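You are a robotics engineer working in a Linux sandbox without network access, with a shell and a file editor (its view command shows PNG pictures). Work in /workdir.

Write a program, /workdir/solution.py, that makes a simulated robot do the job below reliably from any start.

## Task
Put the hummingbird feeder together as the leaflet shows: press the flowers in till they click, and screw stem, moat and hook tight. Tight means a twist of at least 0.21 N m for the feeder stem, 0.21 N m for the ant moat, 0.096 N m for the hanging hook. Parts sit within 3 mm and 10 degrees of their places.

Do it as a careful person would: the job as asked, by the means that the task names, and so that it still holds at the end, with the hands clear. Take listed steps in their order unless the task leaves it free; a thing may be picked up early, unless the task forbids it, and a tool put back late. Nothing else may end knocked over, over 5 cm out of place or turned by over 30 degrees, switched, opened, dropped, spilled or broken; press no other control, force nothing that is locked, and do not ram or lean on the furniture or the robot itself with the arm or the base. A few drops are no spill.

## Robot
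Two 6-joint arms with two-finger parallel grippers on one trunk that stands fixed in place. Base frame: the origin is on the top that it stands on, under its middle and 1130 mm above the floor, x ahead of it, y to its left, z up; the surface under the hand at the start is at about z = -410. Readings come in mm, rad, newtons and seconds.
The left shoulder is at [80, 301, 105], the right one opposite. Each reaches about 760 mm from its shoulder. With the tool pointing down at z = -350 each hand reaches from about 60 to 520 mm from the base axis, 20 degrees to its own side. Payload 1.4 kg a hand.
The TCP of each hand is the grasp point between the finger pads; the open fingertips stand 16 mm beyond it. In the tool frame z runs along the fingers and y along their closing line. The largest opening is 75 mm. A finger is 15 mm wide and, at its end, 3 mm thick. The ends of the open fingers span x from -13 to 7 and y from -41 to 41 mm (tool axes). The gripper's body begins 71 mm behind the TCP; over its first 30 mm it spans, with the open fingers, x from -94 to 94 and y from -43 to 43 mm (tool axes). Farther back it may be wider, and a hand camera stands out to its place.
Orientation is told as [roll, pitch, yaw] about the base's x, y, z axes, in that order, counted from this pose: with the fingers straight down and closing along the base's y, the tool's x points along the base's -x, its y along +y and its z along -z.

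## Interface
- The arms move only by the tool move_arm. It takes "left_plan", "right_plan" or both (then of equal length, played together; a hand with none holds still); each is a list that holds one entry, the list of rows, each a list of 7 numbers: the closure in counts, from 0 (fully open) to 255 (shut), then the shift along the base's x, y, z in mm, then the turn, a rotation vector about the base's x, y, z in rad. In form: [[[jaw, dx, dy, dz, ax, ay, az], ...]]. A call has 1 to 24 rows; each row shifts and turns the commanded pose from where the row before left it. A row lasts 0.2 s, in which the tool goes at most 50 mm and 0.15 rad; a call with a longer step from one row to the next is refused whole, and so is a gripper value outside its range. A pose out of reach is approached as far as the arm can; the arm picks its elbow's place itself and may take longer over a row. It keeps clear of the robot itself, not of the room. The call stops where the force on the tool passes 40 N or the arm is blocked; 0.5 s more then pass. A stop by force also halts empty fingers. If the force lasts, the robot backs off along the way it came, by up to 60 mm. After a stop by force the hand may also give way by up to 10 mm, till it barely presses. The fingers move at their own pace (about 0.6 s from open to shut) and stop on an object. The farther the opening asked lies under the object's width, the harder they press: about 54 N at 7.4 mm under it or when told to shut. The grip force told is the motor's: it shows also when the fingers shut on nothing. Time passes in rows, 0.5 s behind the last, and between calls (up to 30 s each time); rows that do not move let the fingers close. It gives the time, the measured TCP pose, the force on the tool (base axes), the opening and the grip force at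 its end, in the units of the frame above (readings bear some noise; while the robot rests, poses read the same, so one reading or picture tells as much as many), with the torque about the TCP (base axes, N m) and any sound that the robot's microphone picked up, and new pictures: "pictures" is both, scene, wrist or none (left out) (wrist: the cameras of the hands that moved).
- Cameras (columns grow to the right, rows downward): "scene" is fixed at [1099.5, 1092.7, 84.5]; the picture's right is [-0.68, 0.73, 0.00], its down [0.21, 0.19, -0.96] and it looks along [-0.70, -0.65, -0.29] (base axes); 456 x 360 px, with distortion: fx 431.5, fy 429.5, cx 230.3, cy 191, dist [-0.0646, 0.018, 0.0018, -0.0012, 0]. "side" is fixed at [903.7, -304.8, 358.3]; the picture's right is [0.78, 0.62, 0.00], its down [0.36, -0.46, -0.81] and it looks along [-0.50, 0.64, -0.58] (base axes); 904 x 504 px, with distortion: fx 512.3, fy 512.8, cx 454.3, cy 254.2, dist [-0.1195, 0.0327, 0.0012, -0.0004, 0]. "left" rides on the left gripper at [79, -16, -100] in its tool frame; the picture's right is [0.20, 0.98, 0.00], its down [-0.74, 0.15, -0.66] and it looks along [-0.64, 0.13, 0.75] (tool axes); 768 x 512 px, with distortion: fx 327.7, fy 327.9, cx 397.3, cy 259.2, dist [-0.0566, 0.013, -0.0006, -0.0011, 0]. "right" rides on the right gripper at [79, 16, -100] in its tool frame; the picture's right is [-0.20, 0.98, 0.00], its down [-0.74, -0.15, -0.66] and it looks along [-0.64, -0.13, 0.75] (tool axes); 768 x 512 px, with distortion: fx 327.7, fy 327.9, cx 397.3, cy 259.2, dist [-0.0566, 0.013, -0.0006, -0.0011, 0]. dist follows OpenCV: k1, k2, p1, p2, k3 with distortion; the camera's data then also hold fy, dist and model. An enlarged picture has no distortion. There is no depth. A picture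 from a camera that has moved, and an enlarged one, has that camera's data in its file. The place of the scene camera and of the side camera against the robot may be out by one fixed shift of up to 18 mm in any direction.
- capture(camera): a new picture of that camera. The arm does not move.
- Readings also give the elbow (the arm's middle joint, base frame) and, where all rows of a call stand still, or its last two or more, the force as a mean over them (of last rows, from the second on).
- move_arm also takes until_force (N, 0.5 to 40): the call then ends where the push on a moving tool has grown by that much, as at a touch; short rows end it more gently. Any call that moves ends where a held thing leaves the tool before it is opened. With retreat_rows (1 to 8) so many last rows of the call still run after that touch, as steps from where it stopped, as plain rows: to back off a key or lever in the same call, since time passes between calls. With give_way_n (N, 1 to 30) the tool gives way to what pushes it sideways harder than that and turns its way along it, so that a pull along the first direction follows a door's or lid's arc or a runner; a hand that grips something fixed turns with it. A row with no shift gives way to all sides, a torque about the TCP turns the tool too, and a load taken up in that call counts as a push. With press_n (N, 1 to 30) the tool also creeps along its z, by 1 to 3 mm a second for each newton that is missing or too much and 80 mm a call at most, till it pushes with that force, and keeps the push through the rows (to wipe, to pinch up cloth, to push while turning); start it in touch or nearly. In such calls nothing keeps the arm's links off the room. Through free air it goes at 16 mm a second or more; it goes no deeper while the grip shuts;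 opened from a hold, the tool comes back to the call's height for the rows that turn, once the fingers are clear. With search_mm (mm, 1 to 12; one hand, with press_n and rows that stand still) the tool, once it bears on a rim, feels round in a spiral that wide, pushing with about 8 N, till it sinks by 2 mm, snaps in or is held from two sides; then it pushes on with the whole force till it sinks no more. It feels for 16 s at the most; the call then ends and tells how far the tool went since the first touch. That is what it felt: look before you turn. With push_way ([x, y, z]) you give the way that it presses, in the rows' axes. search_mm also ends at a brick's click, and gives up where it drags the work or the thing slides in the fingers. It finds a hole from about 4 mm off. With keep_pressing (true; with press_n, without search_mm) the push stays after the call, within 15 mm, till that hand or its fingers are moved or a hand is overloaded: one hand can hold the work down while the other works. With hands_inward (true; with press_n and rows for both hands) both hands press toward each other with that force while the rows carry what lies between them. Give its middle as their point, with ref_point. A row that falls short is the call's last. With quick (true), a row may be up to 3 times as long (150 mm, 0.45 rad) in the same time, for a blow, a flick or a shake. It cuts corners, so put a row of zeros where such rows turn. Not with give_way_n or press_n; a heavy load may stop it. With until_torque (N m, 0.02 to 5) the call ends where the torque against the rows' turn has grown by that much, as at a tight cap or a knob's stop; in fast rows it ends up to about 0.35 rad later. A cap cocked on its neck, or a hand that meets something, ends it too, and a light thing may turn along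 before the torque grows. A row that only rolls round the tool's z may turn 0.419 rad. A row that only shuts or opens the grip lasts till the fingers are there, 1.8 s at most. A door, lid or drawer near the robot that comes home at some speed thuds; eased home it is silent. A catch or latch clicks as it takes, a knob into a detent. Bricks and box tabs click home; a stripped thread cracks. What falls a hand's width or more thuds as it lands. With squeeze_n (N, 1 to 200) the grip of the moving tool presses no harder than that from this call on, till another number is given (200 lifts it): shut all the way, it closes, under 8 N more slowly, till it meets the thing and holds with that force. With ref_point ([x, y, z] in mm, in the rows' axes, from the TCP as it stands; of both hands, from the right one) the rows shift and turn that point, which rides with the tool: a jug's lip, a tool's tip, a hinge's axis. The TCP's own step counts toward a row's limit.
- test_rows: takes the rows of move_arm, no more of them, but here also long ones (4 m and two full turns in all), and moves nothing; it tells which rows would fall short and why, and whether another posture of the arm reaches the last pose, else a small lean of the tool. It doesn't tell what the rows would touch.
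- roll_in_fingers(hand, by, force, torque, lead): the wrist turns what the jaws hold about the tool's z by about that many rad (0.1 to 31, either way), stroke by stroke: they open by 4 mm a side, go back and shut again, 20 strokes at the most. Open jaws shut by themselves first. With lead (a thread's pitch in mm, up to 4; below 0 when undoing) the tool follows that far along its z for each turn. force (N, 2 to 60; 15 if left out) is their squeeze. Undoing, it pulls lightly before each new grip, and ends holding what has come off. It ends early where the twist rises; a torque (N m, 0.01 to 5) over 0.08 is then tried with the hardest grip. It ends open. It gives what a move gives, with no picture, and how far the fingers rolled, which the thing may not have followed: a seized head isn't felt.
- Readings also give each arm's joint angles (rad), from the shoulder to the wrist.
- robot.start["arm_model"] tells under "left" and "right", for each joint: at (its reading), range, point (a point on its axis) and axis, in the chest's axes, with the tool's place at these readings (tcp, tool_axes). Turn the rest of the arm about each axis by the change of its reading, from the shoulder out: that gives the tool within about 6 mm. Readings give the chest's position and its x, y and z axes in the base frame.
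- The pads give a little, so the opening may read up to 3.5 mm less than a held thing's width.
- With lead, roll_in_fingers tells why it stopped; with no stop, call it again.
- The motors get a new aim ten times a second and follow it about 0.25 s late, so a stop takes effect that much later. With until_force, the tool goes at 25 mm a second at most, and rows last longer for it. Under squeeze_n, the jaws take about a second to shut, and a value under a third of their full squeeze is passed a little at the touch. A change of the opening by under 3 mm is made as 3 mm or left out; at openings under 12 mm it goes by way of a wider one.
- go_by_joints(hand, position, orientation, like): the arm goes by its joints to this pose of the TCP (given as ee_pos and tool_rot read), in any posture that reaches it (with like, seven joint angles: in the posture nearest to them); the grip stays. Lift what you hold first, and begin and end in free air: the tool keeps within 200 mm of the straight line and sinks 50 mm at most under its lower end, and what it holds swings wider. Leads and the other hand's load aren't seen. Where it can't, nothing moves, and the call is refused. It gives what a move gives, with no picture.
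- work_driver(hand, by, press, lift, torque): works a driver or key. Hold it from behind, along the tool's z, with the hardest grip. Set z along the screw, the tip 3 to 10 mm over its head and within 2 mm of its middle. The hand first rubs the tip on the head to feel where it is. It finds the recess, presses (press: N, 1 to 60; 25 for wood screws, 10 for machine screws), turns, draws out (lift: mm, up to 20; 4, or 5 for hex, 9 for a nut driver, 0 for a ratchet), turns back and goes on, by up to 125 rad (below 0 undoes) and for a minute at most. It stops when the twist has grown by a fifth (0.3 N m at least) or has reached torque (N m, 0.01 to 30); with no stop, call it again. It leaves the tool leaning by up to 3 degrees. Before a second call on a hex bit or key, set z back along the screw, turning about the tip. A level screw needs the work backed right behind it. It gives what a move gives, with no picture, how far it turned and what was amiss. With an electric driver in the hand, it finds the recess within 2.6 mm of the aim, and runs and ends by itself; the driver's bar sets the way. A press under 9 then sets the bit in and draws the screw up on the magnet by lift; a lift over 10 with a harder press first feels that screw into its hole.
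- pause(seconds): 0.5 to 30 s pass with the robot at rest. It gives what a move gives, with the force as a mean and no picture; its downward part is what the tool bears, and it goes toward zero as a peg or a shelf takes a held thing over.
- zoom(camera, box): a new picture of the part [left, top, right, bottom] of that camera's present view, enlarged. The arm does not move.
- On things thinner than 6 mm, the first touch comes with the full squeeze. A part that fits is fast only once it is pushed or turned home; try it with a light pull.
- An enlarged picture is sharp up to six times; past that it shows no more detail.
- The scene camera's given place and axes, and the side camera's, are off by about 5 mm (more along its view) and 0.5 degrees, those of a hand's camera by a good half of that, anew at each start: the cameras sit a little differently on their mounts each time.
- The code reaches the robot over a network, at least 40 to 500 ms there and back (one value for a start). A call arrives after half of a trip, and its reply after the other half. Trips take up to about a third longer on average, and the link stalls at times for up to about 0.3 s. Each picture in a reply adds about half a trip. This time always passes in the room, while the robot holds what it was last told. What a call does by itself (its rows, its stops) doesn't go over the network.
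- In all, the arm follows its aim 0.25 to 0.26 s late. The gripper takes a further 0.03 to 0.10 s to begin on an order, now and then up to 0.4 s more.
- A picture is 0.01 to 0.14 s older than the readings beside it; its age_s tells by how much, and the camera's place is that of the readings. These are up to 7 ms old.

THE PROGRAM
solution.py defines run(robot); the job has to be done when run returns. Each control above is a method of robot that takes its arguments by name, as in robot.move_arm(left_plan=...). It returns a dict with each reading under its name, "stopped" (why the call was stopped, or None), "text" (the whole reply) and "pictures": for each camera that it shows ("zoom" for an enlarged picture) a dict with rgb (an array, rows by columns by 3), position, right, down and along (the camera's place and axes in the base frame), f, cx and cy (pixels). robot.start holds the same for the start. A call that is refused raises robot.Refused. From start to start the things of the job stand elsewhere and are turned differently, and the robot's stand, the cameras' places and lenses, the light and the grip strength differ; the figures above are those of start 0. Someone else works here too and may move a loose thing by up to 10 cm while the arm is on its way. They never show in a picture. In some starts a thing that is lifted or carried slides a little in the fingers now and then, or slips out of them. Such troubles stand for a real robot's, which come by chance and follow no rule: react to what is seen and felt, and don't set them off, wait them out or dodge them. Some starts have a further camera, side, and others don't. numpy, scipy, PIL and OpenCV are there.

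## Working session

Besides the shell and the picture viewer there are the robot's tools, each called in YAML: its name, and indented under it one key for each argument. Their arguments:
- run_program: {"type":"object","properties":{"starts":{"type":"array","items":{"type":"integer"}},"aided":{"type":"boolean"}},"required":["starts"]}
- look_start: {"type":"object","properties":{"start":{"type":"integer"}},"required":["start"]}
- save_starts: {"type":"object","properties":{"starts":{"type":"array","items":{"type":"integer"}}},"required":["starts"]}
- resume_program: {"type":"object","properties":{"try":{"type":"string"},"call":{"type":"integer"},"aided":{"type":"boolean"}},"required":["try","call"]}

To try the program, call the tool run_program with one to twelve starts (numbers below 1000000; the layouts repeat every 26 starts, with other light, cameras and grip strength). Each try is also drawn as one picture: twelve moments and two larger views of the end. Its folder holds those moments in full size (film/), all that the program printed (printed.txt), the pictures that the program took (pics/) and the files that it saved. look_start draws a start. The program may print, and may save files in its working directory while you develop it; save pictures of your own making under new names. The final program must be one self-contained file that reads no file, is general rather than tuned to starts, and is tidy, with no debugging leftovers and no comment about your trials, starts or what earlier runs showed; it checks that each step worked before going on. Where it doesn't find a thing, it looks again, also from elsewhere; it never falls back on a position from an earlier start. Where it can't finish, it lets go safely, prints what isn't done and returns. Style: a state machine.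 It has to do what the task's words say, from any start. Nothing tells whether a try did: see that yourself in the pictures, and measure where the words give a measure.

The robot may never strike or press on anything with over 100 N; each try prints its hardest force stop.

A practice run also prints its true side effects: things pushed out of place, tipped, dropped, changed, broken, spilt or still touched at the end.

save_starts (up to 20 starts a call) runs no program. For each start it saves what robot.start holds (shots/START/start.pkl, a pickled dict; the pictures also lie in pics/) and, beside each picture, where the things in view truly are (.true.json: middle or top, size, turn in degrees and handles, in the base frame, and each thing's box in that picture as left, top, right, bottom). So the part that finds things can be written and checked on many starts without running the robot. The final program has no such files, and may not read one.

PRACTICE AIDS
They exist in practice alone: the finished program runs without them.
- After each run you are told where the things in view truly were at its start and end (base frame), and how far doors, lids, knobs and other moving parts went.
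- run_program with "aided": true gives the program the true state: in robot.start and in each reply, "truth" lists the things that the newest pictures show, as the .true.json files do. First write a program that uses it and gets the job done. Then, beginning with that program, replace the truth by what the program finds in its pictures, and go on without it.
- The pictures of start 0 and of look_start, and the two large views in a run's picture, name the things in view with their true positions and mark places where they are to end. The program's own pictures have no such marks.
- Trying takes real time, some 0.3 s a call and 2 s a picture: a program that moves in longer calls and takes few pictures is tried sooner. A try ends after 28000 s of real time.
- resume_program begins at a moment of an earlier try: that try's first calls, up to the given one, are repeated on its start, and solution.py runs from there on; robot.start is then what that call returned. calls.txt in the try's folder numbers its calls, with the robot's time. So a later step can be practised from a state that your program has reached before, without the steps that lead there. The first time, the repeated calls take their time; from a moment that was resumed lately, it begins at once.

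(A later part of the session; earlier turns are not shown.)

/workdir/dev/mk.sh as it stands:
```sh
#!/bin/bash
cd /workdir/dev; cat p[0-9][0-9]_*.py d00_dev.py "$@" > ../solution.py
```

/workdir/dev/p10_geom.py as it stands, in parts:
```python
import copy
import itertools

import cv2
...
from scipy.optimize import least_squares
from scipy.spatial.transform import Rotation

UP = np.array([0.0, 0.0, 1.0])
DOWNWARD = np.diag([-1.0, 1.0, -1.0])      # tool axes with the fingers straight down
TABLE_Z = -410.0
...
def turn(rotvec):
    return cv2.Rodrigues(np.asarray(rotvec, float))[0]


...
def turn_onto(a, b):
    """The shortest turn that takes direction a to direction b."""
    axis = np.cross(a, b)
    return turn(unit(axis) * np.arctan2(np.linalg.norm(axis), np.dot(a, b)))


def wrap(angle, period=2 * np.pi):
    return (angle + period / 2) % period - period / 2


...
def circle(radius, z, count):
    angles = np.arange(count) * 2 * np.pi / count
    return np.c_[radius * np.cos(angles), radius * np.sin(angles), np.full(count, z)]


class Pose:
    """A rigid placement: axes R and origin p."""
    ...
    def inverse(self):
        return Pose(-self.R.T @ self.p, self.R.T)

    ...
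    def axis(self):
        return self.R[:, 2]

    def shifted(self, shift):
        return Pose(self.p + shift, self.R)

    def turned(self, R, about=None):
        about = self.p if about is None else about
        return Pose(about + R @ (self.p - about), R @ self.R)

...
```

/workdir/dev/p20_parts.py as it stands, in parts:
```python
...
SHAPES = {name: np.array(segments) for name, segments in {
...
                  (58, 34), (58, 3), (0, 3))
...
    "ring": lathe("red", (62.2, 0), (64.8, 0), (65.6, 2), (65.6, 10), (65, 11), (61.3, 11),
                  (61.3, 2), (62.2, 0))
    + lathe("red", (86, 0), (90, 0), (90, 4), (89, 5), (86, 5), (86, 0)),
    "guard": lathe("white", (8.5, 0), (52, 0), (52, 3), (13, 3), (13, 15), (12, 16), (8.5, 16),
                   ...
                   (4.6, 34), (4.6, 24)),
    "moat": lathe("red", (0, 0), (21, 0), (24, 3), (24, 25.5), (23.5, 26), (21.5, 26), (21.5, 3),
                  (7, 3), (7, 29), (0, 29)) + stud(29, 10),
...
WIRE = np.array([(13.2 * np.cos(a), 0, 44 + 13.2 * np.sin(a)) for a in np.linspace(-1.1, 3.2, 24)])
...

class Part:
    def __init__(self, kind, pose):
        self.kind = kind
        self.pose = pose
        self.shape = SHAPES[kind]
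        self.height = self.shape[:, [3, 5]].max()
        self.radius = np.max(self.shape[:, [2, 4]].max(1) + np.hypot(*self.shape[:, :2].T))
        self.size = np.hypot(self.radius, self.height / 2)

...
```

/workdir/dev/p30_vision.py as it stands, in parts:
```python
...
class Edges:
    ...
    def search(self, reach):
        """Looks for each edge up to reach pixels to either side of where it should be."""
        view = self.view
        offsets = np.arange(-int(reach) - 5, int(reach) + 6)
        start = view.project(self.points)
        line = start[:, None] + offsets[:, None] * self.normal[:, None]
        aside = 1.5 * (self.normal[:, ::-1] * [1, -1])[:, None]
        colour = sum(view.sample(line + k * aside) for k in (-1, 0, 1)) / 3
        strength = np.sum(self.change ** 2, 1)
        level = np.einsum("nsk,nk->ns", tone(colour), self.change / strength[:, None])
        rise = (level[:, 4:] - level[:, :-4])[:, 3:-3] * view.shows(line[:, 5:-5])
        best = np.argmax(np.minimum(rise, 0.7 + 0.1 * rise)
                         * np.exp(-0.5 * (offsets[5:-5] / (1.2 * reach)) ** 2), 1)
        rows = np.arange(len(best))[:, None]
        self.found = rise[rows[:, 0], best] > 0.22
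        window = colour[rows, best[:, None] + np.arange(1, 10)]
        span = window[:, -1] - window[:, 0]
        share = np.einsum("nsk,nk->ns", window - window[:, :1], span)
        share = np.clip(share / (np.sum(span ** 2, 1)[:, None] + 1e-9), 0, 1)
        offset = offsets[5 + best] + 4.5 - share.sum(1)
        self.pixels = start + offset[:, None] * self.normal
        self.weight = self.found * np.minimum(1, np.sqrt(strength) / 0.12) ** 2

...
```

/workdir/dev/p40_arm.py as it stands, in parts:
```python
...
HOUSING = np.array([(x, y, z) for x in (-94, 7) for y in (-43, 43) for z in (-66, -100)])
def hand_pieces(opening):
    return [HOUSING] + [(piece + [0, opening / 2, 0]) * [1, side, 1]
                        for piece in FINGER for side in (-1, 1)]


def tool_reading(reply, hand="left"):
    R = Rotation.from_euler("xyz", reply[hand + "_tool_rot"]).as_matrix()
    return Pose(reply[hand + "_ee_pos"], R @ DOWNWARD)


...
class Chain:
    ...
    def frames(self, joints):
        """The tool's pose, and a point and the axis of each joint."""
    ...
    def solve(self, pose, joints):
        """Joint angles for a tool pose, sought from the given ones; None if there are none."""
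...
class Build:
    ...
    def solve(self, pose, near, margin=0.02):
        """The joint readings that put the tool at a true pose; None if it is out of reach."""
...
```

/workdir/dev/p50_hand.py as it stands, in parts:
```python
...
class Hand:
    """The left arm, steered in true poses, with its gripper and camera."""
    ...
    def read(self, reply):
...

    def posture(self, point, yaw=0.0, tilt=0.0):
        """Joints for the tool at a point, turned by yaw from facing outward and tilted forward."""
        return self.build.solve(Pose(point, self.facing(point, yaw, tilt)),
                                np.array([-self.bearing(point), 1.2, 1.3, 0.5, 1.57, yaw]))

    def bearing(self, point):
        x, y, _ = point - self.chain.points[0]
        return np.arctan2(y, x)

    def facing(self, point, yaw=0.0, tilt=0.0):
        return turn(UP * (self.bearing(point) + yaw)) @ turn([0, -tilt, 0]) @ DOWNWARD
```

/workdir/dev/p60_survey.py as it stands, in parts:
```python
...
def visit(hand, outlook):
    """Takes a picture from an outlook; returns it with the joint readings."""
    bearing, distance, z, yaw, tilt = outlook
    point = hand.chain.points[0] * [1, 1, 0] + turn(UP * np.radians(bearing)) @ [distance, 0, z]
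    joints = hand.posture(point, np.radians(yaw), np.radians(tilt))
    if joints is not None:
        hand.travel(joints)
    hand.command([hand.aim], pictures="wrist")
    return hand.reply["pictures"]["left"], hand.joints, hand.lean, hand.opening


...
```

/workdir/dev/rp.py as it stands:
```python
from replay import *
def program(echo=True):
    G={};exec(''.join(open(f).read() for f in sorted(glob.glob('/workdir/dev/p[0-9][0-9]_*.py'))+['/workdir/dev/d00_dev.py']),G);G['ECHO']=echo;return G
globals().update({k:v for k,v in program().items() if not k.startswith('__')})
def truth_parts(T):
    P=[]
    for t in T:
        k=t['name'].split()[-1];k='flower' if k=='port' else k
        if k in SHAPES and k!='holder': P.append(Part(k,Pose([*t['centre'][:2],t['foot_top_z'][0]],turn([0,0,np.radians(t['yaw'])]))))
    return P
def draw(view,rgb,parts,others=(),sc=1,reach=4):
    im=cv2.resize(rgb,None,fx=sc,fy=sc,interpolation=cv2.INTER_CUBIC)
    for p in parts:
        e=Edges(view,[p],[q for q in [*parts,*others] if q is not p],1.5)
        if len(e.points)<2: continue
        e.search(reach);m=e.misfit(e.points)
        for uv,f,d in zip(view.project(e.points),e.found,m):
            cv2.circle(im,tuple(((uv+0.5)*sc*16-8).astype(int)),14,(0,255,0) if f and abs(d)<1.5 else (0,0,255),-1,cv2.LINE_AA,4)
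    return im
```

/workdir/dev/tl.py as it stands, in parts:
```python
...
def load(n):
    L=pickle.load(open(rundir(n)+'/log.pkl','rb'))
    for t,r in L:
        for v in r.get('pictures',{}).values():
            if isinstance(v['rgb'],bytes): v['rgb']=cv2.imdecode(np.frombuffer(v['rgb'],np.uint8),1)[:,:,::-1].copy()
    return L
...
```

```bash
cd /workdir/dev; sed -i 's/window = colour\[rows, best\[:, None\] + np.arange(1, 10)\]/window = colour[rows, best[:, None] + np.arange(1, 10)] ** 2/' p30_vision.py; python an17.py 9_0 9_29
```

```text
[0] survey [7, 5, 4, 1, 1, 4, 4, 4, 3, 2, 3, 4, 4] 12 1.18
[0] survey [7, 5, 4, 1, 1, 4, 5, 4, 3, 2, 3, 4, 4] 12 0.86
3.3471452105628416 [-0.41 -1.49  0.    1.66 -0.65 -0.57  0.02 -2.02] [ 0.22  0.81 16.01  2.58] [ 0.83 -0.99  3.  ] [-0.28  0.01  0.32]
scale 1.0016 rot 0.03 res [0.63 0.04 1.35 1.39 1.58 0.89 0.4 ]
[0] survey [7, 5, 2, 1, 1, 2, 5, 3, 3, 4, 3, 4, 5] 12 1.43
[0] survey [7, 5, 2, 1, 1, 2, 6, 3, 3, 4, 3, 4, 6] 12 0.96
2.802605182028073 [-0.66 -1.2   0.    1.19 -0.59 -0.51  1.44 -1.09] [ 0.44  0.88 17.64  1.6 ] [ 0.05  1.01 -0.37] [-0.48  0.02  0.09]
scale 1.0022 rot 0.48 res [1.05 0.9  1.61 1.65 1.91 0.61 0.86]
dish 16 mean [-0.12  0.34 -0.56  1.26] sd [0.78 1.07 1.01 0.32]
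     (2.9,50.0):-0.29 (8.0,47.0):+0.10 (11.8,3.0):+0.14 (11.8,10.0):-0.25 (60.0,34.0):-0.61 (66.0,15.0):-0.31 (66.0,17.0):-0.12
ring 10 mean [-0.11  0.4   1.03  1.13] sd [0.39 0.93 1.44 0.27]
     (61.3,2.0):-0.94 (61.3,11.0):-0.54 (62.2,0.0):+0.08 (64.8,0.0):-0.08 (65.0,11.0):+0.10 (65.6,2.0):+0.14 (65.6,10.0):-0.10 (86.0,0.0):-0.69 (86.0,5.0):+0.09 (89.0,5.0):+0.36 (90.0,0.0):+1.05 (90.0,4.0):+0.70
guard 17 mean [ 0.71 -0.33 -0.52  1.06] sd [1.27 1.39 1.   0.26]
     (8.5,0.0):-3.14 (52.0,0.0):-0.82 (52.0,3.0):-0.16
cover 12 mean [-0.23 -0.16  0.11  1.17] sd [0.6  1.35 1.15 0.32]
     (63.0,10.0):-1.36 (64.0,6.0):-0.05 (64.0,9.0):+0.16
shade 8 mean [-0.35 -0.7   0.23  0.9 ] sd [0.38 1.26 1.74 0.19]
     (69.0,0.0):-0.31 (69.0,1.5):-0.10
moat 13 mean [ 2.11 -2.04 -3.    0.94] sd [1.99 2.58 2.2  0.17]
     (23.5,26.0):+0.12 (24.0,3.0):-0.32 (24.0,25.5):-0.41
stem 17 mean [-0.11  0.26 -0.27  1.04] sd [1.28 0.93 1.68 0.2 ]
     (11.0,73.0):-0.06 (11.0,75.0):-0.11 (12.5,0.0):+0.15 (13.0,15.0):+0.15
```

```bash
cd /workdir/dev
python - <<'E'
s=open('p10_geom.py').read()
s=s.replace("import itertools\n","import functools\nimport itertools\nfrom collections import namedtuple\n").replace("from scipy.spatial.transform","from scipy.spatial import ConvexHull\nfrom scipy.spatial.transform")
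open('p10_geom.py','w').write(s)
s=open('p20_parts.py').read()
s=s.replace('''class Part:''','''@functools.cache
def surface(kind):
    """Points all over a shape, for telling what the hand would touch."""
    points = [WIRE @ turn(UP * a).T for a in np.arange(8) * np.pi / 4] if kind == "hook" else []
    for x, y, r0, z0, r1, z1, _ in SHAPES[kind]:
        for r, z in np.linspace((r0, z0), (r1, z1), int(np.hypot(r1 - r0, z1 - z0) / 7) + 2):
            points.append(circle(r, z, int(min(2 * r, 8 + r)) + 1) + [x, y, 0])
    return np.unique(np.vstack(points).round(1), axis=0)


class Part:''')
s=s.replace('(0, 0), (21, 0), (24, 3), (24, 25.5), (23.5, 26)','(0, 0), (21, 0), (23.8, 3), (23.8, 25.5), (23.4, 26)')
s=s.replace('(61.3, 11),\n                  (61.3, 2)','(61.7, 11),\n                  (61.7, 2)').replace('(86, 0), (90, 0), (90, 4), (89, 5), (86, 5), (86, 0)','(86.4, 0), (90.3, 0), (90.3, 4), (89.3, 5), (86, 5), (86.4, 0)')
open('p20_parts.py','w').write(s)
E
cat > p70_plan.py <<'E'

# ---------------------------------------------------------------- planning

# How a part is held: distance of the hold from its axis, height of the fingertips on it, width
# there, opening on the way, and the tilt of the hand that suits it best.
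Grip = namedtuple("Grip", "offset z width opening tilt")
GRIPS = {
    "ring": Grip(88.2, 1.0, 4, 16, 0.0), "guard": Grip(0, 5.5, 26, 42, 0.0),
    "cover": Grip(0, 12.5, 28, 44, 0.0), "flower": Grip(0, 13.0, 24, 33, 0.3),
    "stem": Grip(0, 68.0, 22, 40, 0.0), "shade": Grip(0, 26.5, 26, 42, 0.0),
    "moat": Grip(0, 11.0, 48, 64, 0.0), "hook": Grip(0, 3.5, 20, 38, 0.0),
}
PAD_END = np.array([1.0, 0.0, 17.0])       # middle of the fingertips, as they meet things
CAMERA_ARM = np.array(list(itertools.product((-15, 98), (-32, 6), (-128, -88))))
WRIST = circle(33, 0, 8).repeat(2, 0) + np.tile([(-44, 0, -100), (-44, 0, -170)], (8, 1))


def planes(points):
    return np.unique(ConvexHull(points).equations.round(3), axis=0)


class Room:
    """Tells how far the hand, with what it holds, stays from some parts and from the table."""

    def __init__(self, hand, parts, opening, load=None):
        self.hand = hand
        self.clouds = [(part, part.pose(surface(part.kind))) for part in parts]
        self.pieces = [*hand_pieces(opening), CAMERA_ARM, WRIST]
        if load is not None:
            rim = circle(load.radius, 0, 12) * 1.04
            self.pieces.append(load.pose(np.vstack([rim, rim + UP * load.height])))
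        self.planes = [planes(piece) for piece in self.pieces]

    def gaps(self, joints):
        """The gap between each piece of the hand and the parts, in mm; last, that of the wrist."""
        tool = self.hand.build.tool(joints)
        near = [cloud for part, cloud in self.clouds
                if np.linalg.norm(part.middle - tool([0, 0, -60])) < part.size + 210]
        points = np.vstack([*near, [[0, 0, 1e4]]])
        local = tool.inverse(points)
        gaps = [np.max(local @ faces[:, :3].T + faces[:, 3], 1).min() for faces in self.planes]
        _, centres, axes = self.hand.chain.frames(joints)
        motors = np.array([centres[3], centres[4] + 25 * axes[4], (centres[2] + 2 * centres[3]) / 3])
        return np.r_[gaps, np.linalg.norm(points[:, None] - motors, axis=2).min() - 58]

    def cramp(self, joints):
        """A price for a posture in which the hand works close to things; inf if it would touch."""
        tool = self.hand.build.tool(joints)
        gaps = self.gaps(joints)
        fingers, rest = gaps[1:3].min(), np.delete(gaps, [1, 2]).min()
        corners = tool(np.vstack([HOUSING, CAMERA_ARM]))
        rest = min(rest, corners[:, 2].min() - TABLE_Z)
        if fingers < 1.5 or rest < 5:
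            return np.inf
        leaflet = np.min(corners[:, 0] + 0.8 * (corners[:, 2] - TABLE_Z)) - 240
        stretch = max(0, 0.75 - joints[2])
        return 1 / min(fingers, 6) + 4 / min(rest, 30) + max(0, -leaflet) / 15 + 4 * stretch ** 2

    def free(self, path, margin):
        return all(self.gaps(joints).min() > margin for joints in path)


def best_posture(hand, room, choices, rises=(0, 25, 70)):
    """Of some (price, tool pose) choices, the cheapest that can be reached from above."""
    best = (np.inf, None)
    for price, pose in sorted(choices, key=lambda choice: choice[0]):
        if price + 0.3 >= best[0]:
            break
        joints, worst = hand.guess(pose), 0.0
        for rise in rises:
            joints = hand.build.solve(pose.shifted(UP * rise), joints, margin=0.12)
            worst = np.inf if joints is None else max(worst, room.cramp(joints))
            if price + worst >= best[0]:
                break
        else:
            best = (price + worst, pose)
    return best[1]


def grasp_pose(part, heading, tilt, side=1):
    """The tool's pose on a standing part; the jaws close across the heading."""
    grip = GRIPS[part.kind]
    R = turn(UP * heading) @ turn([0, -tilt, 0]) @ DOWNWARD
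    point = part.pose([0, 0, grip.z + 3 * abs(np.sin(tilt))]) + side * grip.offset * R[:, 1]
    return Pose(point - R @ PAD_END, R)


def grasp_choices(hand, part):
    """(price, tool pose) for the ways in which a standing part can be taken."""
    spin = np.arctan2(part.pose.R[1, 0], part.pose.R[0, 0])
    headings = {"ring": spin + np.radians(np.arange(0, 360, 60)),
                "flower": spin + np.radians(np.arange(18, 360, 36)),
                "hook": spin + np.radians([-18, 0, 18, 162, 180, 198])}
    outward = hand.bearing(part.pose.p)
    for heading in headings.get(part.kind, outward + np.radians(np.arange(-105, 106, 15))):
        yaw = abs(wrap(heading - outward))
        for tilt in np.radians(np.arange(-15, 46, 5)):
            for side in (1, -1) if part.kind == "ring" else (1,):
                if yaw < 2.0:
                    price = 0.15 * yaw + 1.5 * abs(tilt - GRIPS[part.kind].tilt)
                    yield price, grasp_pose(part, heading, tilt, side)


def place_choices(hand, seat, place):
    """(price, tool pose) for putting a held part at a place, turned any way about its axis."""
    tool = Pose(place.p, turn_onto(UP, place.axis)) @ seat.inverse
    heading = np.arctan2(-tool.R[0, 1], -tool.R[1, 1]) * -1 + np.pi
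    for yaw in np.radians(np.arange(-105, 106, 15)):
        yield 0.15 * abs(yaw), tool.turned(
            turn(place.axis * (hand.bearing(place.p) + yaw - heading_of(tool))), place.p)
E
python - <<'E'
s=open('/workdir/dev/p70_plan.py').read()
s=s.replace("    heading = np.arctan2(-tool.R[0, 1], -tool.R[1, 1]) * -1 + np.pi\n","")
open('/workdir/dev/p70_plan.py','w').write(s)
s=open('/workdir/dev/p40_arm.py').read()
s=s.replace('''def tool_reading(''','''def heading_of(tool):
    """The direction on the table at right angles to the closing line, away from the camera."""
    return np.arctan2(-tool.R[0, 1], tool.R[1, 1])


def tool_reading(''')
open('/workdir/dev/p40_arm.py','w').write(s)
s=open('/workdir/dev/p50_hand.py').read()
old=s[s.index('    def posture('):s.index('    def bearing(')]
s=s.replace(old,'''    def guess(self, pose):
        """A posture from which to seek the joints for a pose."""
        outward = self.bearing(pose.p)
        return np.array([-outward, 1.2, 1.3, 0.5, 1.57, wrap(heading_of(pose) - outward)])

    def posture(self, pose):
        return self.build.solve(pose, self.guess(pose))

''')
open('/workdir/dev/p50_hand.py','w').write(s)
s=open('/workdir/dev/p60_survey.py').read()
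s=s.replace("hand.posture(point, np.radians(yaw), np.radians(tilt))","hand.posture(Pose(point, hand.facing(point, np.radians(yaw), np.radians(tilt))))")
open('/workdir/dev/p60_survey.py','w').write(s)
E
cat > an18.py <<'E'
from rp import *
import json,time
SEAT={'ring':17,'guard':10,'cover':28,'flower':26,'stem':52,'shade':103,'moat':137,'hook':166}
t0=time.time()
for s in range(26):
    S=pickle.load(open(f'/workdir/shots/{s}/start.pkl','rb'))
    class Rb: start=S
    H=Hand(Rb);T={}
    for f in glob.glob(f'/workdir/shots/{s}/pics/*.true.json'):
        for t in json.load(open(f))['things']: T[t['name'],tuple(t['centre'])]=t
    P=truth_parts(T.values());fixed=[Part('holder',Pose(p.pose.p-UP*5)) for p in P if p.kind=='flower'];dish=[p for p in P if p.kind=='dish'][0];out=[];nf=0
    for kind in SEAT:
        for p in [p for p in P if p.kind==kind]:
            O=[q for q in P+fixed if q is not p and not(kind=='flower' and q.kind=='holder')]
            g=best_posture(H,Room(H,O,GRIPS[kind].opening),grasp_choices(H,p))
            place=dish.pose.shifted(UP*SEAT[kind]+(circle(40,0,6)[nf] if kind=='flower' else 0));nf+=kind=='flower'
            if g is None: out.append(kind[:2]+':NONE');p.pose=place;continue
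            seat=g.inverse@p.pose;q=best_posture(H,Room(H,[o for o in O if not(kind=='flower' and o.kind=='cover')],GRIPS[kind].width+8),place_choices(H,seat,place))
            out.append(f"{kind[:2]}:{np.degrees(wrap(heading_of(g)-H.bearing(g.p))):.0f}/{np.degrees(np.arcsin(-g.R[2,0])):.0f}>"+('NONE' if q is None else f"{np.degrees(wrap(heading_of(q)-H.bearing(q.p))):.0f}"))
            p.pose=place
    print(s,*out)
print(time.time()-t0)
E
python an18.py
```

```text
0 ri:-37/-0>-17 gu:0/10>-0 co:0/-0>0 fl:-21/15>-0 fl:-25/15>15 fl:8/20>-0 fl:50/15>0 fl:10/20>46 fl:6/15>15 st:0/-0>-0 sh:0/25>0 mo:0/15>-0 ho:-109/-0>0
1 ri:-3/-0>-18 gu:105/-0>0 co:0/-0>0 fl:-13/15>0 fl:-18/15>15 fl:-22/15>0 fl:58/15>0 fl:53/15>-15 fl:12/15>-15 st:105/-0>0 sh:0/35>-0 mo:0/20>0 ho:-103/-0>0
2 ri:-18/-0>-17 gu:0/5>0 co:0/-0>0 fl:30/15>0 fl:27/20>15 fl:-12/25>0 fl:26/15>0 fl:23/15>-15 fl:-16/20>-30 st:0/-0>0 sh:0/20>0 mo:0/25>0 ho:97/-0>0
3 ri:-27/-0>-19 gu:-105/-0>0 co:0/-0>0 fl:-19/15>0 fl:-23/15>15 fl:9/15>0 fl:52/15>0 fl:47/15>0 fl:7/15>-15 st:0/-0>0 sh:0/25>0 mo:0/30>-0 ho:61/-0>0
4 ri:-14/-0>-15 gu:-105/-0>0 co:0/-0>0 fl:13/15>0 fl:11/15>15 fl:9/20>0 fl:9/15>0 fl:7/15>-15 fl:5/20>-30 st:0/-0>0 sh:0/20>0 mo:0/25>0 ho:109/-0>0
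5 ri:-37/-0>-17 gu:0/10>-0 co:0/-0>0 fl:4/15>-0 fl:-0/15>15 fl:-5/15>-0 fl:4/15>-0 fl:-0/15>0 fl:-5/15>-15 st:0/-0>-0 sh:0/15>-0 mo:0/25>0 ho:-72/-0>0
6 ri:-11/-0>-16 gu:0/15>0 co:0/-0>0 fl:-6/15>0 fl:-10/15>15 fl:-15/20>0 fl:-7/15>0 fl:-11/15>-15 fl:-16/15>-30 st:75/-0>0 sh:0/35>0 mo:0/10>0 ho:48/20>0
7 ri:-2/-0>-16 gu:-90/-0>-0 co:0/-0>0 fl:-7/20>0 fl:-11/20>30 fl:-15/20>0 fl:65/15>0 fl:-12/15>0 fl:-17/15>-15 st:0/-0>0 sh:0/20>0 mo:0/30>0 ho:-80/-0>0
8 ri:4/-0>-19 gu:-105/-0>0 co:0/-0>0 fl:17/15>0 fl:14/15>15 fl:12/15>0 fl:12/15>0 fl:10/15>0 fl:8/15>-15 st:-90/-0>0 sh:0/15>0 mo:0/20>0 ho:88/-0>0
9 ri:-3/-0>-17 gu:-90/-0>0 co:0/-0>0 fl:24/15>0 fl:21/15>15 fl:18/15>0 fl:20/15>0 fl:17/15>0 fl:14/15>15 st:0/-0>0 sh:0/25>0 mo:0/20>-0 ho:103/-0>0
10 ri:14/-0>-19 gu:0/15>-0 co:0/-0>0 fl:13/15>0 fl:9/15>15 fl:4/15>0 fl:15/15>0 fl:10/15>0 fl:5/15>-15 st:0/-0>-0 sh:0/35>0 mo:0/15>-0 ho:-63/-0>0
11 ri:-40/-0>-42 gu:0/15>0 co:0/-0>0 fl:-10/15>0 fl:-15/15>15 fl:-19/15>0 fl:61/15>0 fl:56/15>0 fl:16/15>-15 st:0/10>0 sh:0/20>0 mo:0/25>0 ho:74/-15>0
12 ri:-8/-0>-19 gu:90/-0>0 co:0/-0>0 fl:20/15>0 fl:17/15>15 fl:15/15>0 fl:15/15>0 fl:13/15>-15 fl:10/15>-15 st:-90/-0>0 sh:0/15>0 mo:0/30>0 ho:NONE
13 ri:2/-0>-17 gu:0/10>-0 co:0/-0>0 fl:-28/15>0 fl:4/20>15 fl:0/15>-0 fl:5/20>-0 fl:37/15>0 fl:-3/15>-15 st:0/-0>0 sh:0/25>0 mo:0/30>-0 ho:-62/15>-0
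14 ri:-2/-0>-17 gu:90/-0>0 co:0/-0>0 fl:-13/15>0 fl:-17/15>15 fl:-21/20>0 fl:59/15>0 fl:54/15>46 fl:14/15>15 st:0/-0>0 sh:0/20>0 mo:0/20>0 ho:-49/20>0
15 ri:-18/-0>-17 gu:105/-0>0 co:0/-0>0 fl:45/15>0 fl:41/15>15 fl:1/15>0 fl:42/15>0 fl:38/15>0 fl:-2/15>-15 st:-105/-0>-0 sh:0/20>0 mo:0/20>-0 ho:57/-0>0
16 ri:-39/-0>-18 gu:0/10>0 co:0/-0>0 fl:42/15>-0 fl:38/15>15 fl:-1/15>0 fl:40/15>0 fl:36/15>46 fl:-4/15>-30 st:0/-0>0 sh:0/35>0 mo:-105/-0>0 ho:-47/15>0
17 ri:-32/-0>-19 gu:0/15>0 co:0/-0>0 fl:32/15>-0 fl:28/15>15 fl:-11/20>0 fl:28/15>-0 fl:25/15>46 fl:-14/15>15 st:0/-0>0 sh:0/20>0 mo:0/15>0 ho:82/-0>0
18 ri:15/-0>17 gu:0/5>-0 co:0/-0>-0 fl:29/15>0 fl:26/20>15 fl:-14/25>-0 fl:25/15>-0 fl:22/15>-15 fl:-17/20>15 st:0/-0>0 sh:0/25>-0 mo:0/25>0 ho:-106/-0>0
19 ri:-3/-0>-16 gu:105/-0>0 co:0/-0>0 fl:-20/15>0 fl:-24/15>15 fl:8/15>0 fl:51/15>0 fl:10/20>0 fl:5/15>-15 st:45/-0>0 sh:0/20>0 mo:0/30>0 ho:-77/-0>0
20 ri:-0/-0>-17 gu:0/15>0 co:0/-0>0 fl:3/15>0 fl:-2/15>15 fl:-7/15>0 fl:3/15>0 fl:-2/15>-15 fl:-8/15>-15 st:0/5>0 sh:0/20>0 mo:0/20>0 ho:56/-0>0
21 ri:-10/-0>-17 gu:0/15>0 co:0/-0>0 fl:31/15>0 fl:28/20>15 fl:-11/25>0 fl:28/15>0 fl:25/15>-15 fl:-14/20>15 st:0/10>0 sh:0/30>0 mo:0/5>0 ho:-58/20>-0
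22 ri:1/-0>-15 gu:-90/-0>0 co:0/-0>0 fl:-8/15>0 fl:-13/20>15 fl:-17/20>0 fl:-9/15>0 fl:23/20>46 fl:-18/15>-30 st:105/-0>-0 sh:0/15>0 mo:0/15>0 ho:-79/-0>0
23 ri:-9/-0>-16 gu:0/10>0 co:0/-0>0 fl:24/15>0 fl:21/20>15 fl:19/30>0 fl:20/15>-0 fl:17/20>46 fl:15/25>15 st:-30/-0>-0 sh:0/25>0 mo:0/15>-0 ho:45/20>0
24 ri:-5/-0>-18 gu:-105/-0>0 co:0/-0>-0 fl:39/15>0 fl:35/15>15 fl:-5/15>-0 fl:35/15>-0 fl:31/15>0 fl:-9/15>-15 st:105/-0>0 sh:0/15>0 mo:0/15>-0 ho:-60/25>-0
25 ri:7/-0>-19 gu:-105/-0>-0 co:0/-0>0 fl:-18/15>0 fl:-23/15>15 fl:10/15>0 fl:52/15>0 fl:48/15>0 fl:7/15>-15 st:0/-0>0 sh:0/20>0 mo:0/15>0 ho:61/-0>0
48.547906160354614
```

```bash
cd /workdir/dev; ls -la; wc -l p*.py; cat mk.sh; cat p10_geom.py p20_parts.py
```

```text
total 11012
drwxr-xr-x 2 agent agent    4096 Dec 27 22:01 .
drwxr-xr-x 7 agent agent    4096 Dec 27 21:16 ..
-rw-r--r-- 1 agent agent     950 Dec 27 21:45 an10.py
-rw-r--r-- 1 agent agent    1199 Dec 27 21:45 an11.py
-rw-r--r-- 1 agent agent     728 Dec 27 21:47 an12.py
-rw-r--r-- 1 agent agent     707 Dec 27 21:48 an13.py
-rw-r--r-- 1 agent agent    1154 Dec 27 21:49 an14.py
-rw-r--r-- 1 agent agent     782 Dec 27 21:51 an15.py
-rw-r--r-- 1 agent agent     733 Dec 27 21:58 an16.py
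-rw-r--r-- 1 agent agent    1566 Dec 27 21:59 an17.py
-rw-r--r-- 1 agent agent    1452 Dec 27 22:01 an18.py
-rw-r--r-- 1 agent agent    1318 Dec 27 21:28 an3.py
-rw-r--r-- 1 agent agent    1205 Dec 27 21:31 an4.py
-rw-r--r-- 1 agent agent    1660 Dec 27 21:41 an5.py
-rw-r--r-- 1 agent agent    1923 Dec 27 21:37 an7.py
-rw-r--r-- 1 agent agent     634 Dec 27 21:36 an7b.py
-rw-r--r-- 1 agent agent    2571 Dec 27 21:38 an7c.py
-rw-r--r-- 1 agent agent    1434 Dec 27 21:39 an7d.py
-rw-r--r-- 1 agent agent    1576 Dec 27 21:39 an7e.py
-rw-r--r-- 1 agent agent     689 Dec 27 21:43 an8.py
-rw-r--r-- 1 agent agent     430 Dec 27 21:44 an9.py
-rw-r--r-- 1 agent agent 6185035 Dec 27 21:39 b7.pkl
-rw-r--r-- 1 agent agent 4868602 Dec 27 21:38 cal7.pkl
-rw-r--r-- 1 agent agent    1215 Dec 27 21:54 d00_dev.py
-rw-r--r-- 1 agent agent    1189 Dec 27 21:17 ex1.py
-rw-r--r-- 1 agent agent    1015 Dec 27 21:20 ex2.py
-rw-r--r-- 1 agent agent     914 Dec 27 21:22 ex3.py
-rw-r--r-- 1 agent agent    1370 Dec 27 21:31 ex4.py
-rw-r--r-- 1 agent agent    1651 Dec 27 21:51 ex5.py
-rw-r--r-- 1 agent agent    2330 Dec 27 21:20 exlib.py
-rw-r--r-- 1 agent agent    1599 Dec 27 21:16 kin0.py
-rwxr-xr-x 1 agent agent      83 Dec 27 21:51 mk.sh
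-rw-r--r-- 1 agent agent    2296 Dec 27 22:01 p10_geom.py
-rw-r--r-- 1 agent agent    6172 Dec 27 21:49 p20_old.txt
-rw-r--r-- 1 agent agent    7325 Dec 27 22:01 p20_parts.py
-rw-r--r-- 1 agent agent   13490 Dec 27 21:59 p30_vision.py
-rw-r--r-- 1 agent agent    7172 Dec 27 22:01 p40_arm.py
-rw-r--r-- 1 agent agent    5616 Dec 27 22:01 p50_hand.py
-rw-r--r-- 1 agent agent    4194 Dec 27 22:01 p60_survey.py
-rw-r--r-- 1 agent agent    5343 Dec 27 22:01 p70_plan.py
-rw-r--r-- 1 agent agent    1033 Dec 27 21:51 replay.py
-rw-r--r-- 1 agent agent    1033 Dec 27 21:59 rp.py
-rw-r--r-- 1 agent agent    1231 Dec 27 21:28 tl.py
-rw-r--r-- 1 agent agent    1629 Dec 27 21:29 unroll.py
-rw-r--r-- 1 agent agent    1166 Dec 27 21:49 vt.py
   86 p10_geom.py
  150 p20_parts.py
  270 p30_vision.py
  153 p40_arm.py
  123 p50_hand.py
   88 p60_survey.py
  109 p70_plan.py
  979 total
#!/bin/bash
cd /workdir/dev; cat p[0-9][0-9]_*.py d00_dev.py "$@" > ../solution.py
import copy
import functools
import itertools
from collections import namedtuple

import cv2
import numpy as np
from scipy.optimize import least_squares
from scipy.spatial import ConvexHull
from scipy.spatial.transform import Rotation

UP = np.array([0.0, 0.0, 1.0])
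DOWNWARD = np.diag([-1.0, 1.0, -1.0])      # tool axes with the fingers straight down
TABLE_Z = -410.0


# ---------------------------------------------------------------- geometry

def unit(v):
    v = np.asarray(v, float)
    return v / np.maximum(np.linalg.norm(v, axis=-1, keepdims=True), 1e-12)


def turn(rotvec):
    return cv2.Rodrigues(np.asarray(rotvec, float))[0]


def rotvec(matrix):
    return Rotation.from_matrix(matrix).as_rotvec()


def turn_onto(a, b):
    """The shortest turn that takes direction a to direction b."""
    axis = np.cross(a, b)
    return turn(unit(axis) * np.arctan2(np.linalg.norm(axis), np.dot(a, b)))


def wrap(angle, period=2 * np.pi):
    return (angle + period / 2) % period - period / 2


def squared_up(columns):
    """The turn nearest to three roughly orthogonal axes."""
    u, _, v = np.linalg.svd(np.transpose(columns))
    return u @ v


def circle(radius, z, count):
    angles = np.arange(count) * 2 * np.pi / count
    return np.c_[radius * np.cos(angles), radius * np.sin(angles), np.full(count, z)]


class Pose:
    """A rigid placement: axes R and origin p."""

    def __init__(self, p=(0, 0, 0), R=None):
        self.p = np.array(p, float)
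        self.R = np.eye(3) if R is None else np.array(R, float)

    def __matmul__(self, other):
        return Pose(self.p + self.R @ other.p, self.R @ other.R)

    def __call__(self, points):
        return np.asarray(points, float) @ self.R.T + self.p

    @property
    def inverse(self):
        return Pose(-self.R.T @ self.p, self.R.T)

    @property
    def axis(self):
        return self.R[:, 2]

    def shifted(self, shift):
        return Pose(self.p + shift, self.R)

    def turned(self, R, about=None):
        about = self.p if about is None else about
        return Pose(about + R @ (self.p - about), R @ self.R)

    def nudged(self, step):
        return Pose(self.p + step[:3], turn(step[3:]) @ self.R)

    def step_to(self, other):
        return np.r_[other.p - self.p, rotvec(other.R @ self.R.T)]


# ---------------------------------------------------------------- the parts

# Colours are given relative to the table top's.
COLOURS = {
    "table": (1.0, 1.0, 1.0), "red": (0.9, 0.25, 0.32), "green": (0.3, 0.65, 0.45),
    "yellow": (1.15, 0.97, 0.38), "orange": (1.1, 0.6, 0.25), "brass": (0.75, 0.6, 0.22),
    "white": (1.15, 1.22, 1.38), "clear": (0.95, 1.0, 1.09), "dark": (0.25, 0.22, 0.25),
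    "wood": (0.8, 0.65, 0.45),
}
COLOUR_NAMES = list(COLOURS)


def lathe(colour, *outline, at=(0.0, 0.0)):
    """Segments (x, y, r0, z0, r1, z1, colour) of a surface turned about a vertical axis."""
    return [(*at, *a, *b, COLOUR_NAMES.index(colour)) for a, b in zip(outline, outline[1:])]


def stud(z, length):
    return lathe("brass", (2.9, z), (2.9, z + length - 1), (2, z + length), (0, z + length))


def petals():
    return sum((lathe("yellow", (0, 12), (5.3, 12), (5.3, 21), (0, 21), at=point[:2])
                for point in circle(7.3, 0, 5)), [])


# Each shape stands on its own z = 0, sizes in mm.
SHAPES = {name: np.array(segments) for name, segments in {
    "dish": lathe("clear", (56, 0), (60, 3), (60, 13), (66, 15), (66, 17), (60, 17), (60, 34),
                  (58, 34), (58, 3), (0, 3))
    + lathe("red", (11.8, 3), (11.8, 10), (8, 10), (8, 47), (5.5, 50), (0, 50)) + stud(50, 12),
    "ring": lathe("red", (62.2, 0), (64.8, 0), (65.6, 2), (65.6, 10), (65, 11), (61.7, 11),
                  (61.7, 2), (62.2, 0))
    + lathe("red", (86.4, 0), (90.3, 0), (90.3, 4), (89.3, 5), (86, 5), (86.4, 0)),
    "guard": lathe("white", (8.5, 0), (52, 0), (52, 3), (13, 3), (13, 15), (12, 16), (8.5, 16),
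                   (8.5, 0)),
    "cover": lathe("red", (8.5, 6), (56, 6), (56, 0), (57.5, 0), (57.5, 6), (64, 6), (64, 9),
                   (63, 10), (14, 10), (14, 23), (13, 24), (8.5, 24), (8.5, 6)),
    "flower": lathe("yellow", (0, 0), (4, 0), (4.5, 1), (4.5, 12))
    + lathe("yellow", (5, 21), (0, 21)) + petals()
    + lathe("orange", (4.5, 21.1), (0, 21.1)) + lathe("dark", (1.5, 21.2), (0, 21.2)),
    "stem": lathe("red", (0, 0), (12.5, 0), (13, 15), (5, 23), (5, 67), (11, 73), (11, 75), (4, 75),
                  (4, 85), (0, 85)) + stud(85, 12),
    "shade": lathe("green", (4.6, 24), (67, 0), (69, 0), (69, 1.5), (40, 16), (13, 25), (13, 34),
                   (4.6, 34), (4.6, 24)),
    "moat": lathe("red", (0, 0), (21, 0), (23.8, 3), (23.8, 25.5), (23.4, 26), (21.5, 26), (21.5, 3),
                  (7, 3), (7, 29), (0, 29)) + stud(29, 10),
    "hook": lathe("brass", (0, 0), (9.7, 0), (10, 12.5), (1.8, 15.5), (1.8, 27), (0, 27)),
    "holder": lathe("wood", (21, 0), (21, 14), (0, 14)),
}.items()}

# What tells how a part is turned: points, the colour they have or lack, and the part's symmetry.
WIRE = np.array([(13.2 * np.cos(a), 0, 44 + 13.2 * np.sin(a)) for a in np.linspace(-1.1, 3.2, 24)])
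MARKS = {
    "ring": (np.vstack([circle(r, 4, 6) for r in (72, 76, 80)]), "red", 1, 6),
    "cover": (np.vstack([circle(r, 8, 6) for r in (38.5, 40, 41.5)]), "red", -1, 6),
    "flower": (np.vstack([circle(r, 21, 5) for r in (10.5, 11.5)]), "yellow", 1, 5),
    "hook": (WIRE, "brass", 1, 1),
}


@functools.cache
def surface(kind):
    """Points all over a shape, for telling what the hand would touch."""
    points = [WIRE @ turn(UP * a).T for a in np.arange(8) * np.pi / 4] if kind == "hook" else []
    for x, y, r0, z0, r1, z1, _ in SHAPES[kind]:
        for r, z in np.linspace((r0, z0), (r1, z1), int(np.hypot(r1 - r0, z1 - z0) / 7) + 2):
            points.append(circle(r, z, int(min(2 * r, 8 + r)) + 1) + [x, y, 0])
    return np.unique(np.vstack(points).round(1), axis=0)


class Part:
    def __init__(self, kind, pose):
        self.kind = kind
        self.pose = pose
        self.shape = SHAPES[kind]
        self.height = self.shape[:, [3, 5]].max()
        self.radius = np.max(self.shape[:, [2, 4]].max(1) + np.hypot(*self.shape[:, :2].T))
        self.size = np.hypot(self.radius, self.height / 2)

    @property
    def middle(self):
        return self.pose([0, 0, self.height / 2])

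    def cast(self, eye, rays):
        """How far each ray from eye runs till it meets the part, and the colour there."""
        x, y, r0, z0, r1, z1, colour = self.shape.T
        o = self.pose.inverse(eye)
        d = rays @ self.pose.R
        dx, dy, dz = d[:, :1], d[:, 1:2], d[:, 2:]
        ox, oy = o[0] - x, o[1] - y
        flat = z0 == z1
        slope = (r1 - r0) / np.where(flat, 1, z1 - z0)
        radius = r0 + slope * (o[2] - z0)
        a = dx ** 2 + dy ** 2 - (slope * dz) ** 2
        b = ox * dx + oy * dy - radius * slope * dz
        c = ox ** 2 + oy ** 2 - radius ** 2
        with np.errstate(divide="ignore", invalid="ignore"):
            t = (z0 - o[2]) / dz
            r = np.hypot(ox + t * dx, oy + t * dy)
            reach = np.where(flat & (t > 0) & ((r - r0) * (r - r1) <= 0), t, np.inf)
            root = np.sqrt(b * b - a * c)
            for t in ((-b - root) / a, (-b + root) / a):
                z = o[2] + t * dz
                hit = ~flat & (t > 0) & ((z - z0) * (z - z1) <= 0)
                reach = np.minimum(reach, np.where(hit, t, np.inf))
        return reach.min(1), colour[reach.argmin(1)].astype(int)

    def contours(self, eye, spacing):
        """Points and tangents on the creases and on the outlines as seen from eye."""
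        o = self.pose.inverse(eye)
        points, tangents = [], []
        rims = np.unique(np.r_[self.shape[:, :4], self.shape[:, [0, 1, 4, 5]]], axis=0)
        for x, y, r, z in rims[rims[:, 2] > 0]:
            a = np.linspace(0, 2 * np.pi, max(16, int(2 * np.pi * r / spacing)), endpoint=False)
            points.append(np.c_[x + r * np.cos(a), y + r * np.sin(a), 0 * a + z])
            tangents.append(np.c_[-np.sin(a), np.cos(a), 0 * a])
        for x, y, r0, z0, r1, z1, _ in self.shape:
            if z0 == z1:
                continue
            cosine = (r0 + (r1 - r0) / (z1 - z0) * (o[2] - z0)) / np.hypot(o[0] - x, o[1] - y)
            count = int(np.hypot(r1 - r0, z1 - z0) / spacing + 0.5)
            if abs(cosine) >= 1 or not count:
                continue
            share = (np.arange(count)[:, None] + 0.5) / count
            for side in (-1, 1):
                a = np.arctan2(o[1] - y, o[0] - x) + side * np.arccos(cosine)
                ends = np.array([[x + r * np.cos(a), y + r * np.sin(a), z]
                                 for r, z in ((r0, z0), (r1, z1))])
                points.append(ends[0] + share * (ends[1] - ends[0]))
                tangents.append(np.tile(unit(ends[1] - ends[0]), (count, 1)))
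        return self.pose(np.vstack(points)), np.vstack(tangents) @ self.pose.R.T


def first_hit(parts, eye, rays):
    """Distance, colour and part index of what each ray meets first (the table if nothing)."""
    reach = np.full(len(rays), np.inf)
    colour = np.zeros(len(rays), int)
    which = np.full(len(rays), -1)
    for index, part in enumerate(parts):
        miss = np.linalg.norm(np.cross(rays, part.middle - eye), axis=1)
        near = np.flatnonzero(miss < part.size + 1)
        if len(near):
            t, c = part.cast(eye, rays[near])
            nearer = t < reach[near]
            hit = near[nearer]
            reach[hit], colour[hit], which[hit] = t[nearer], c[nearer], index
    return reach, colour, which
```

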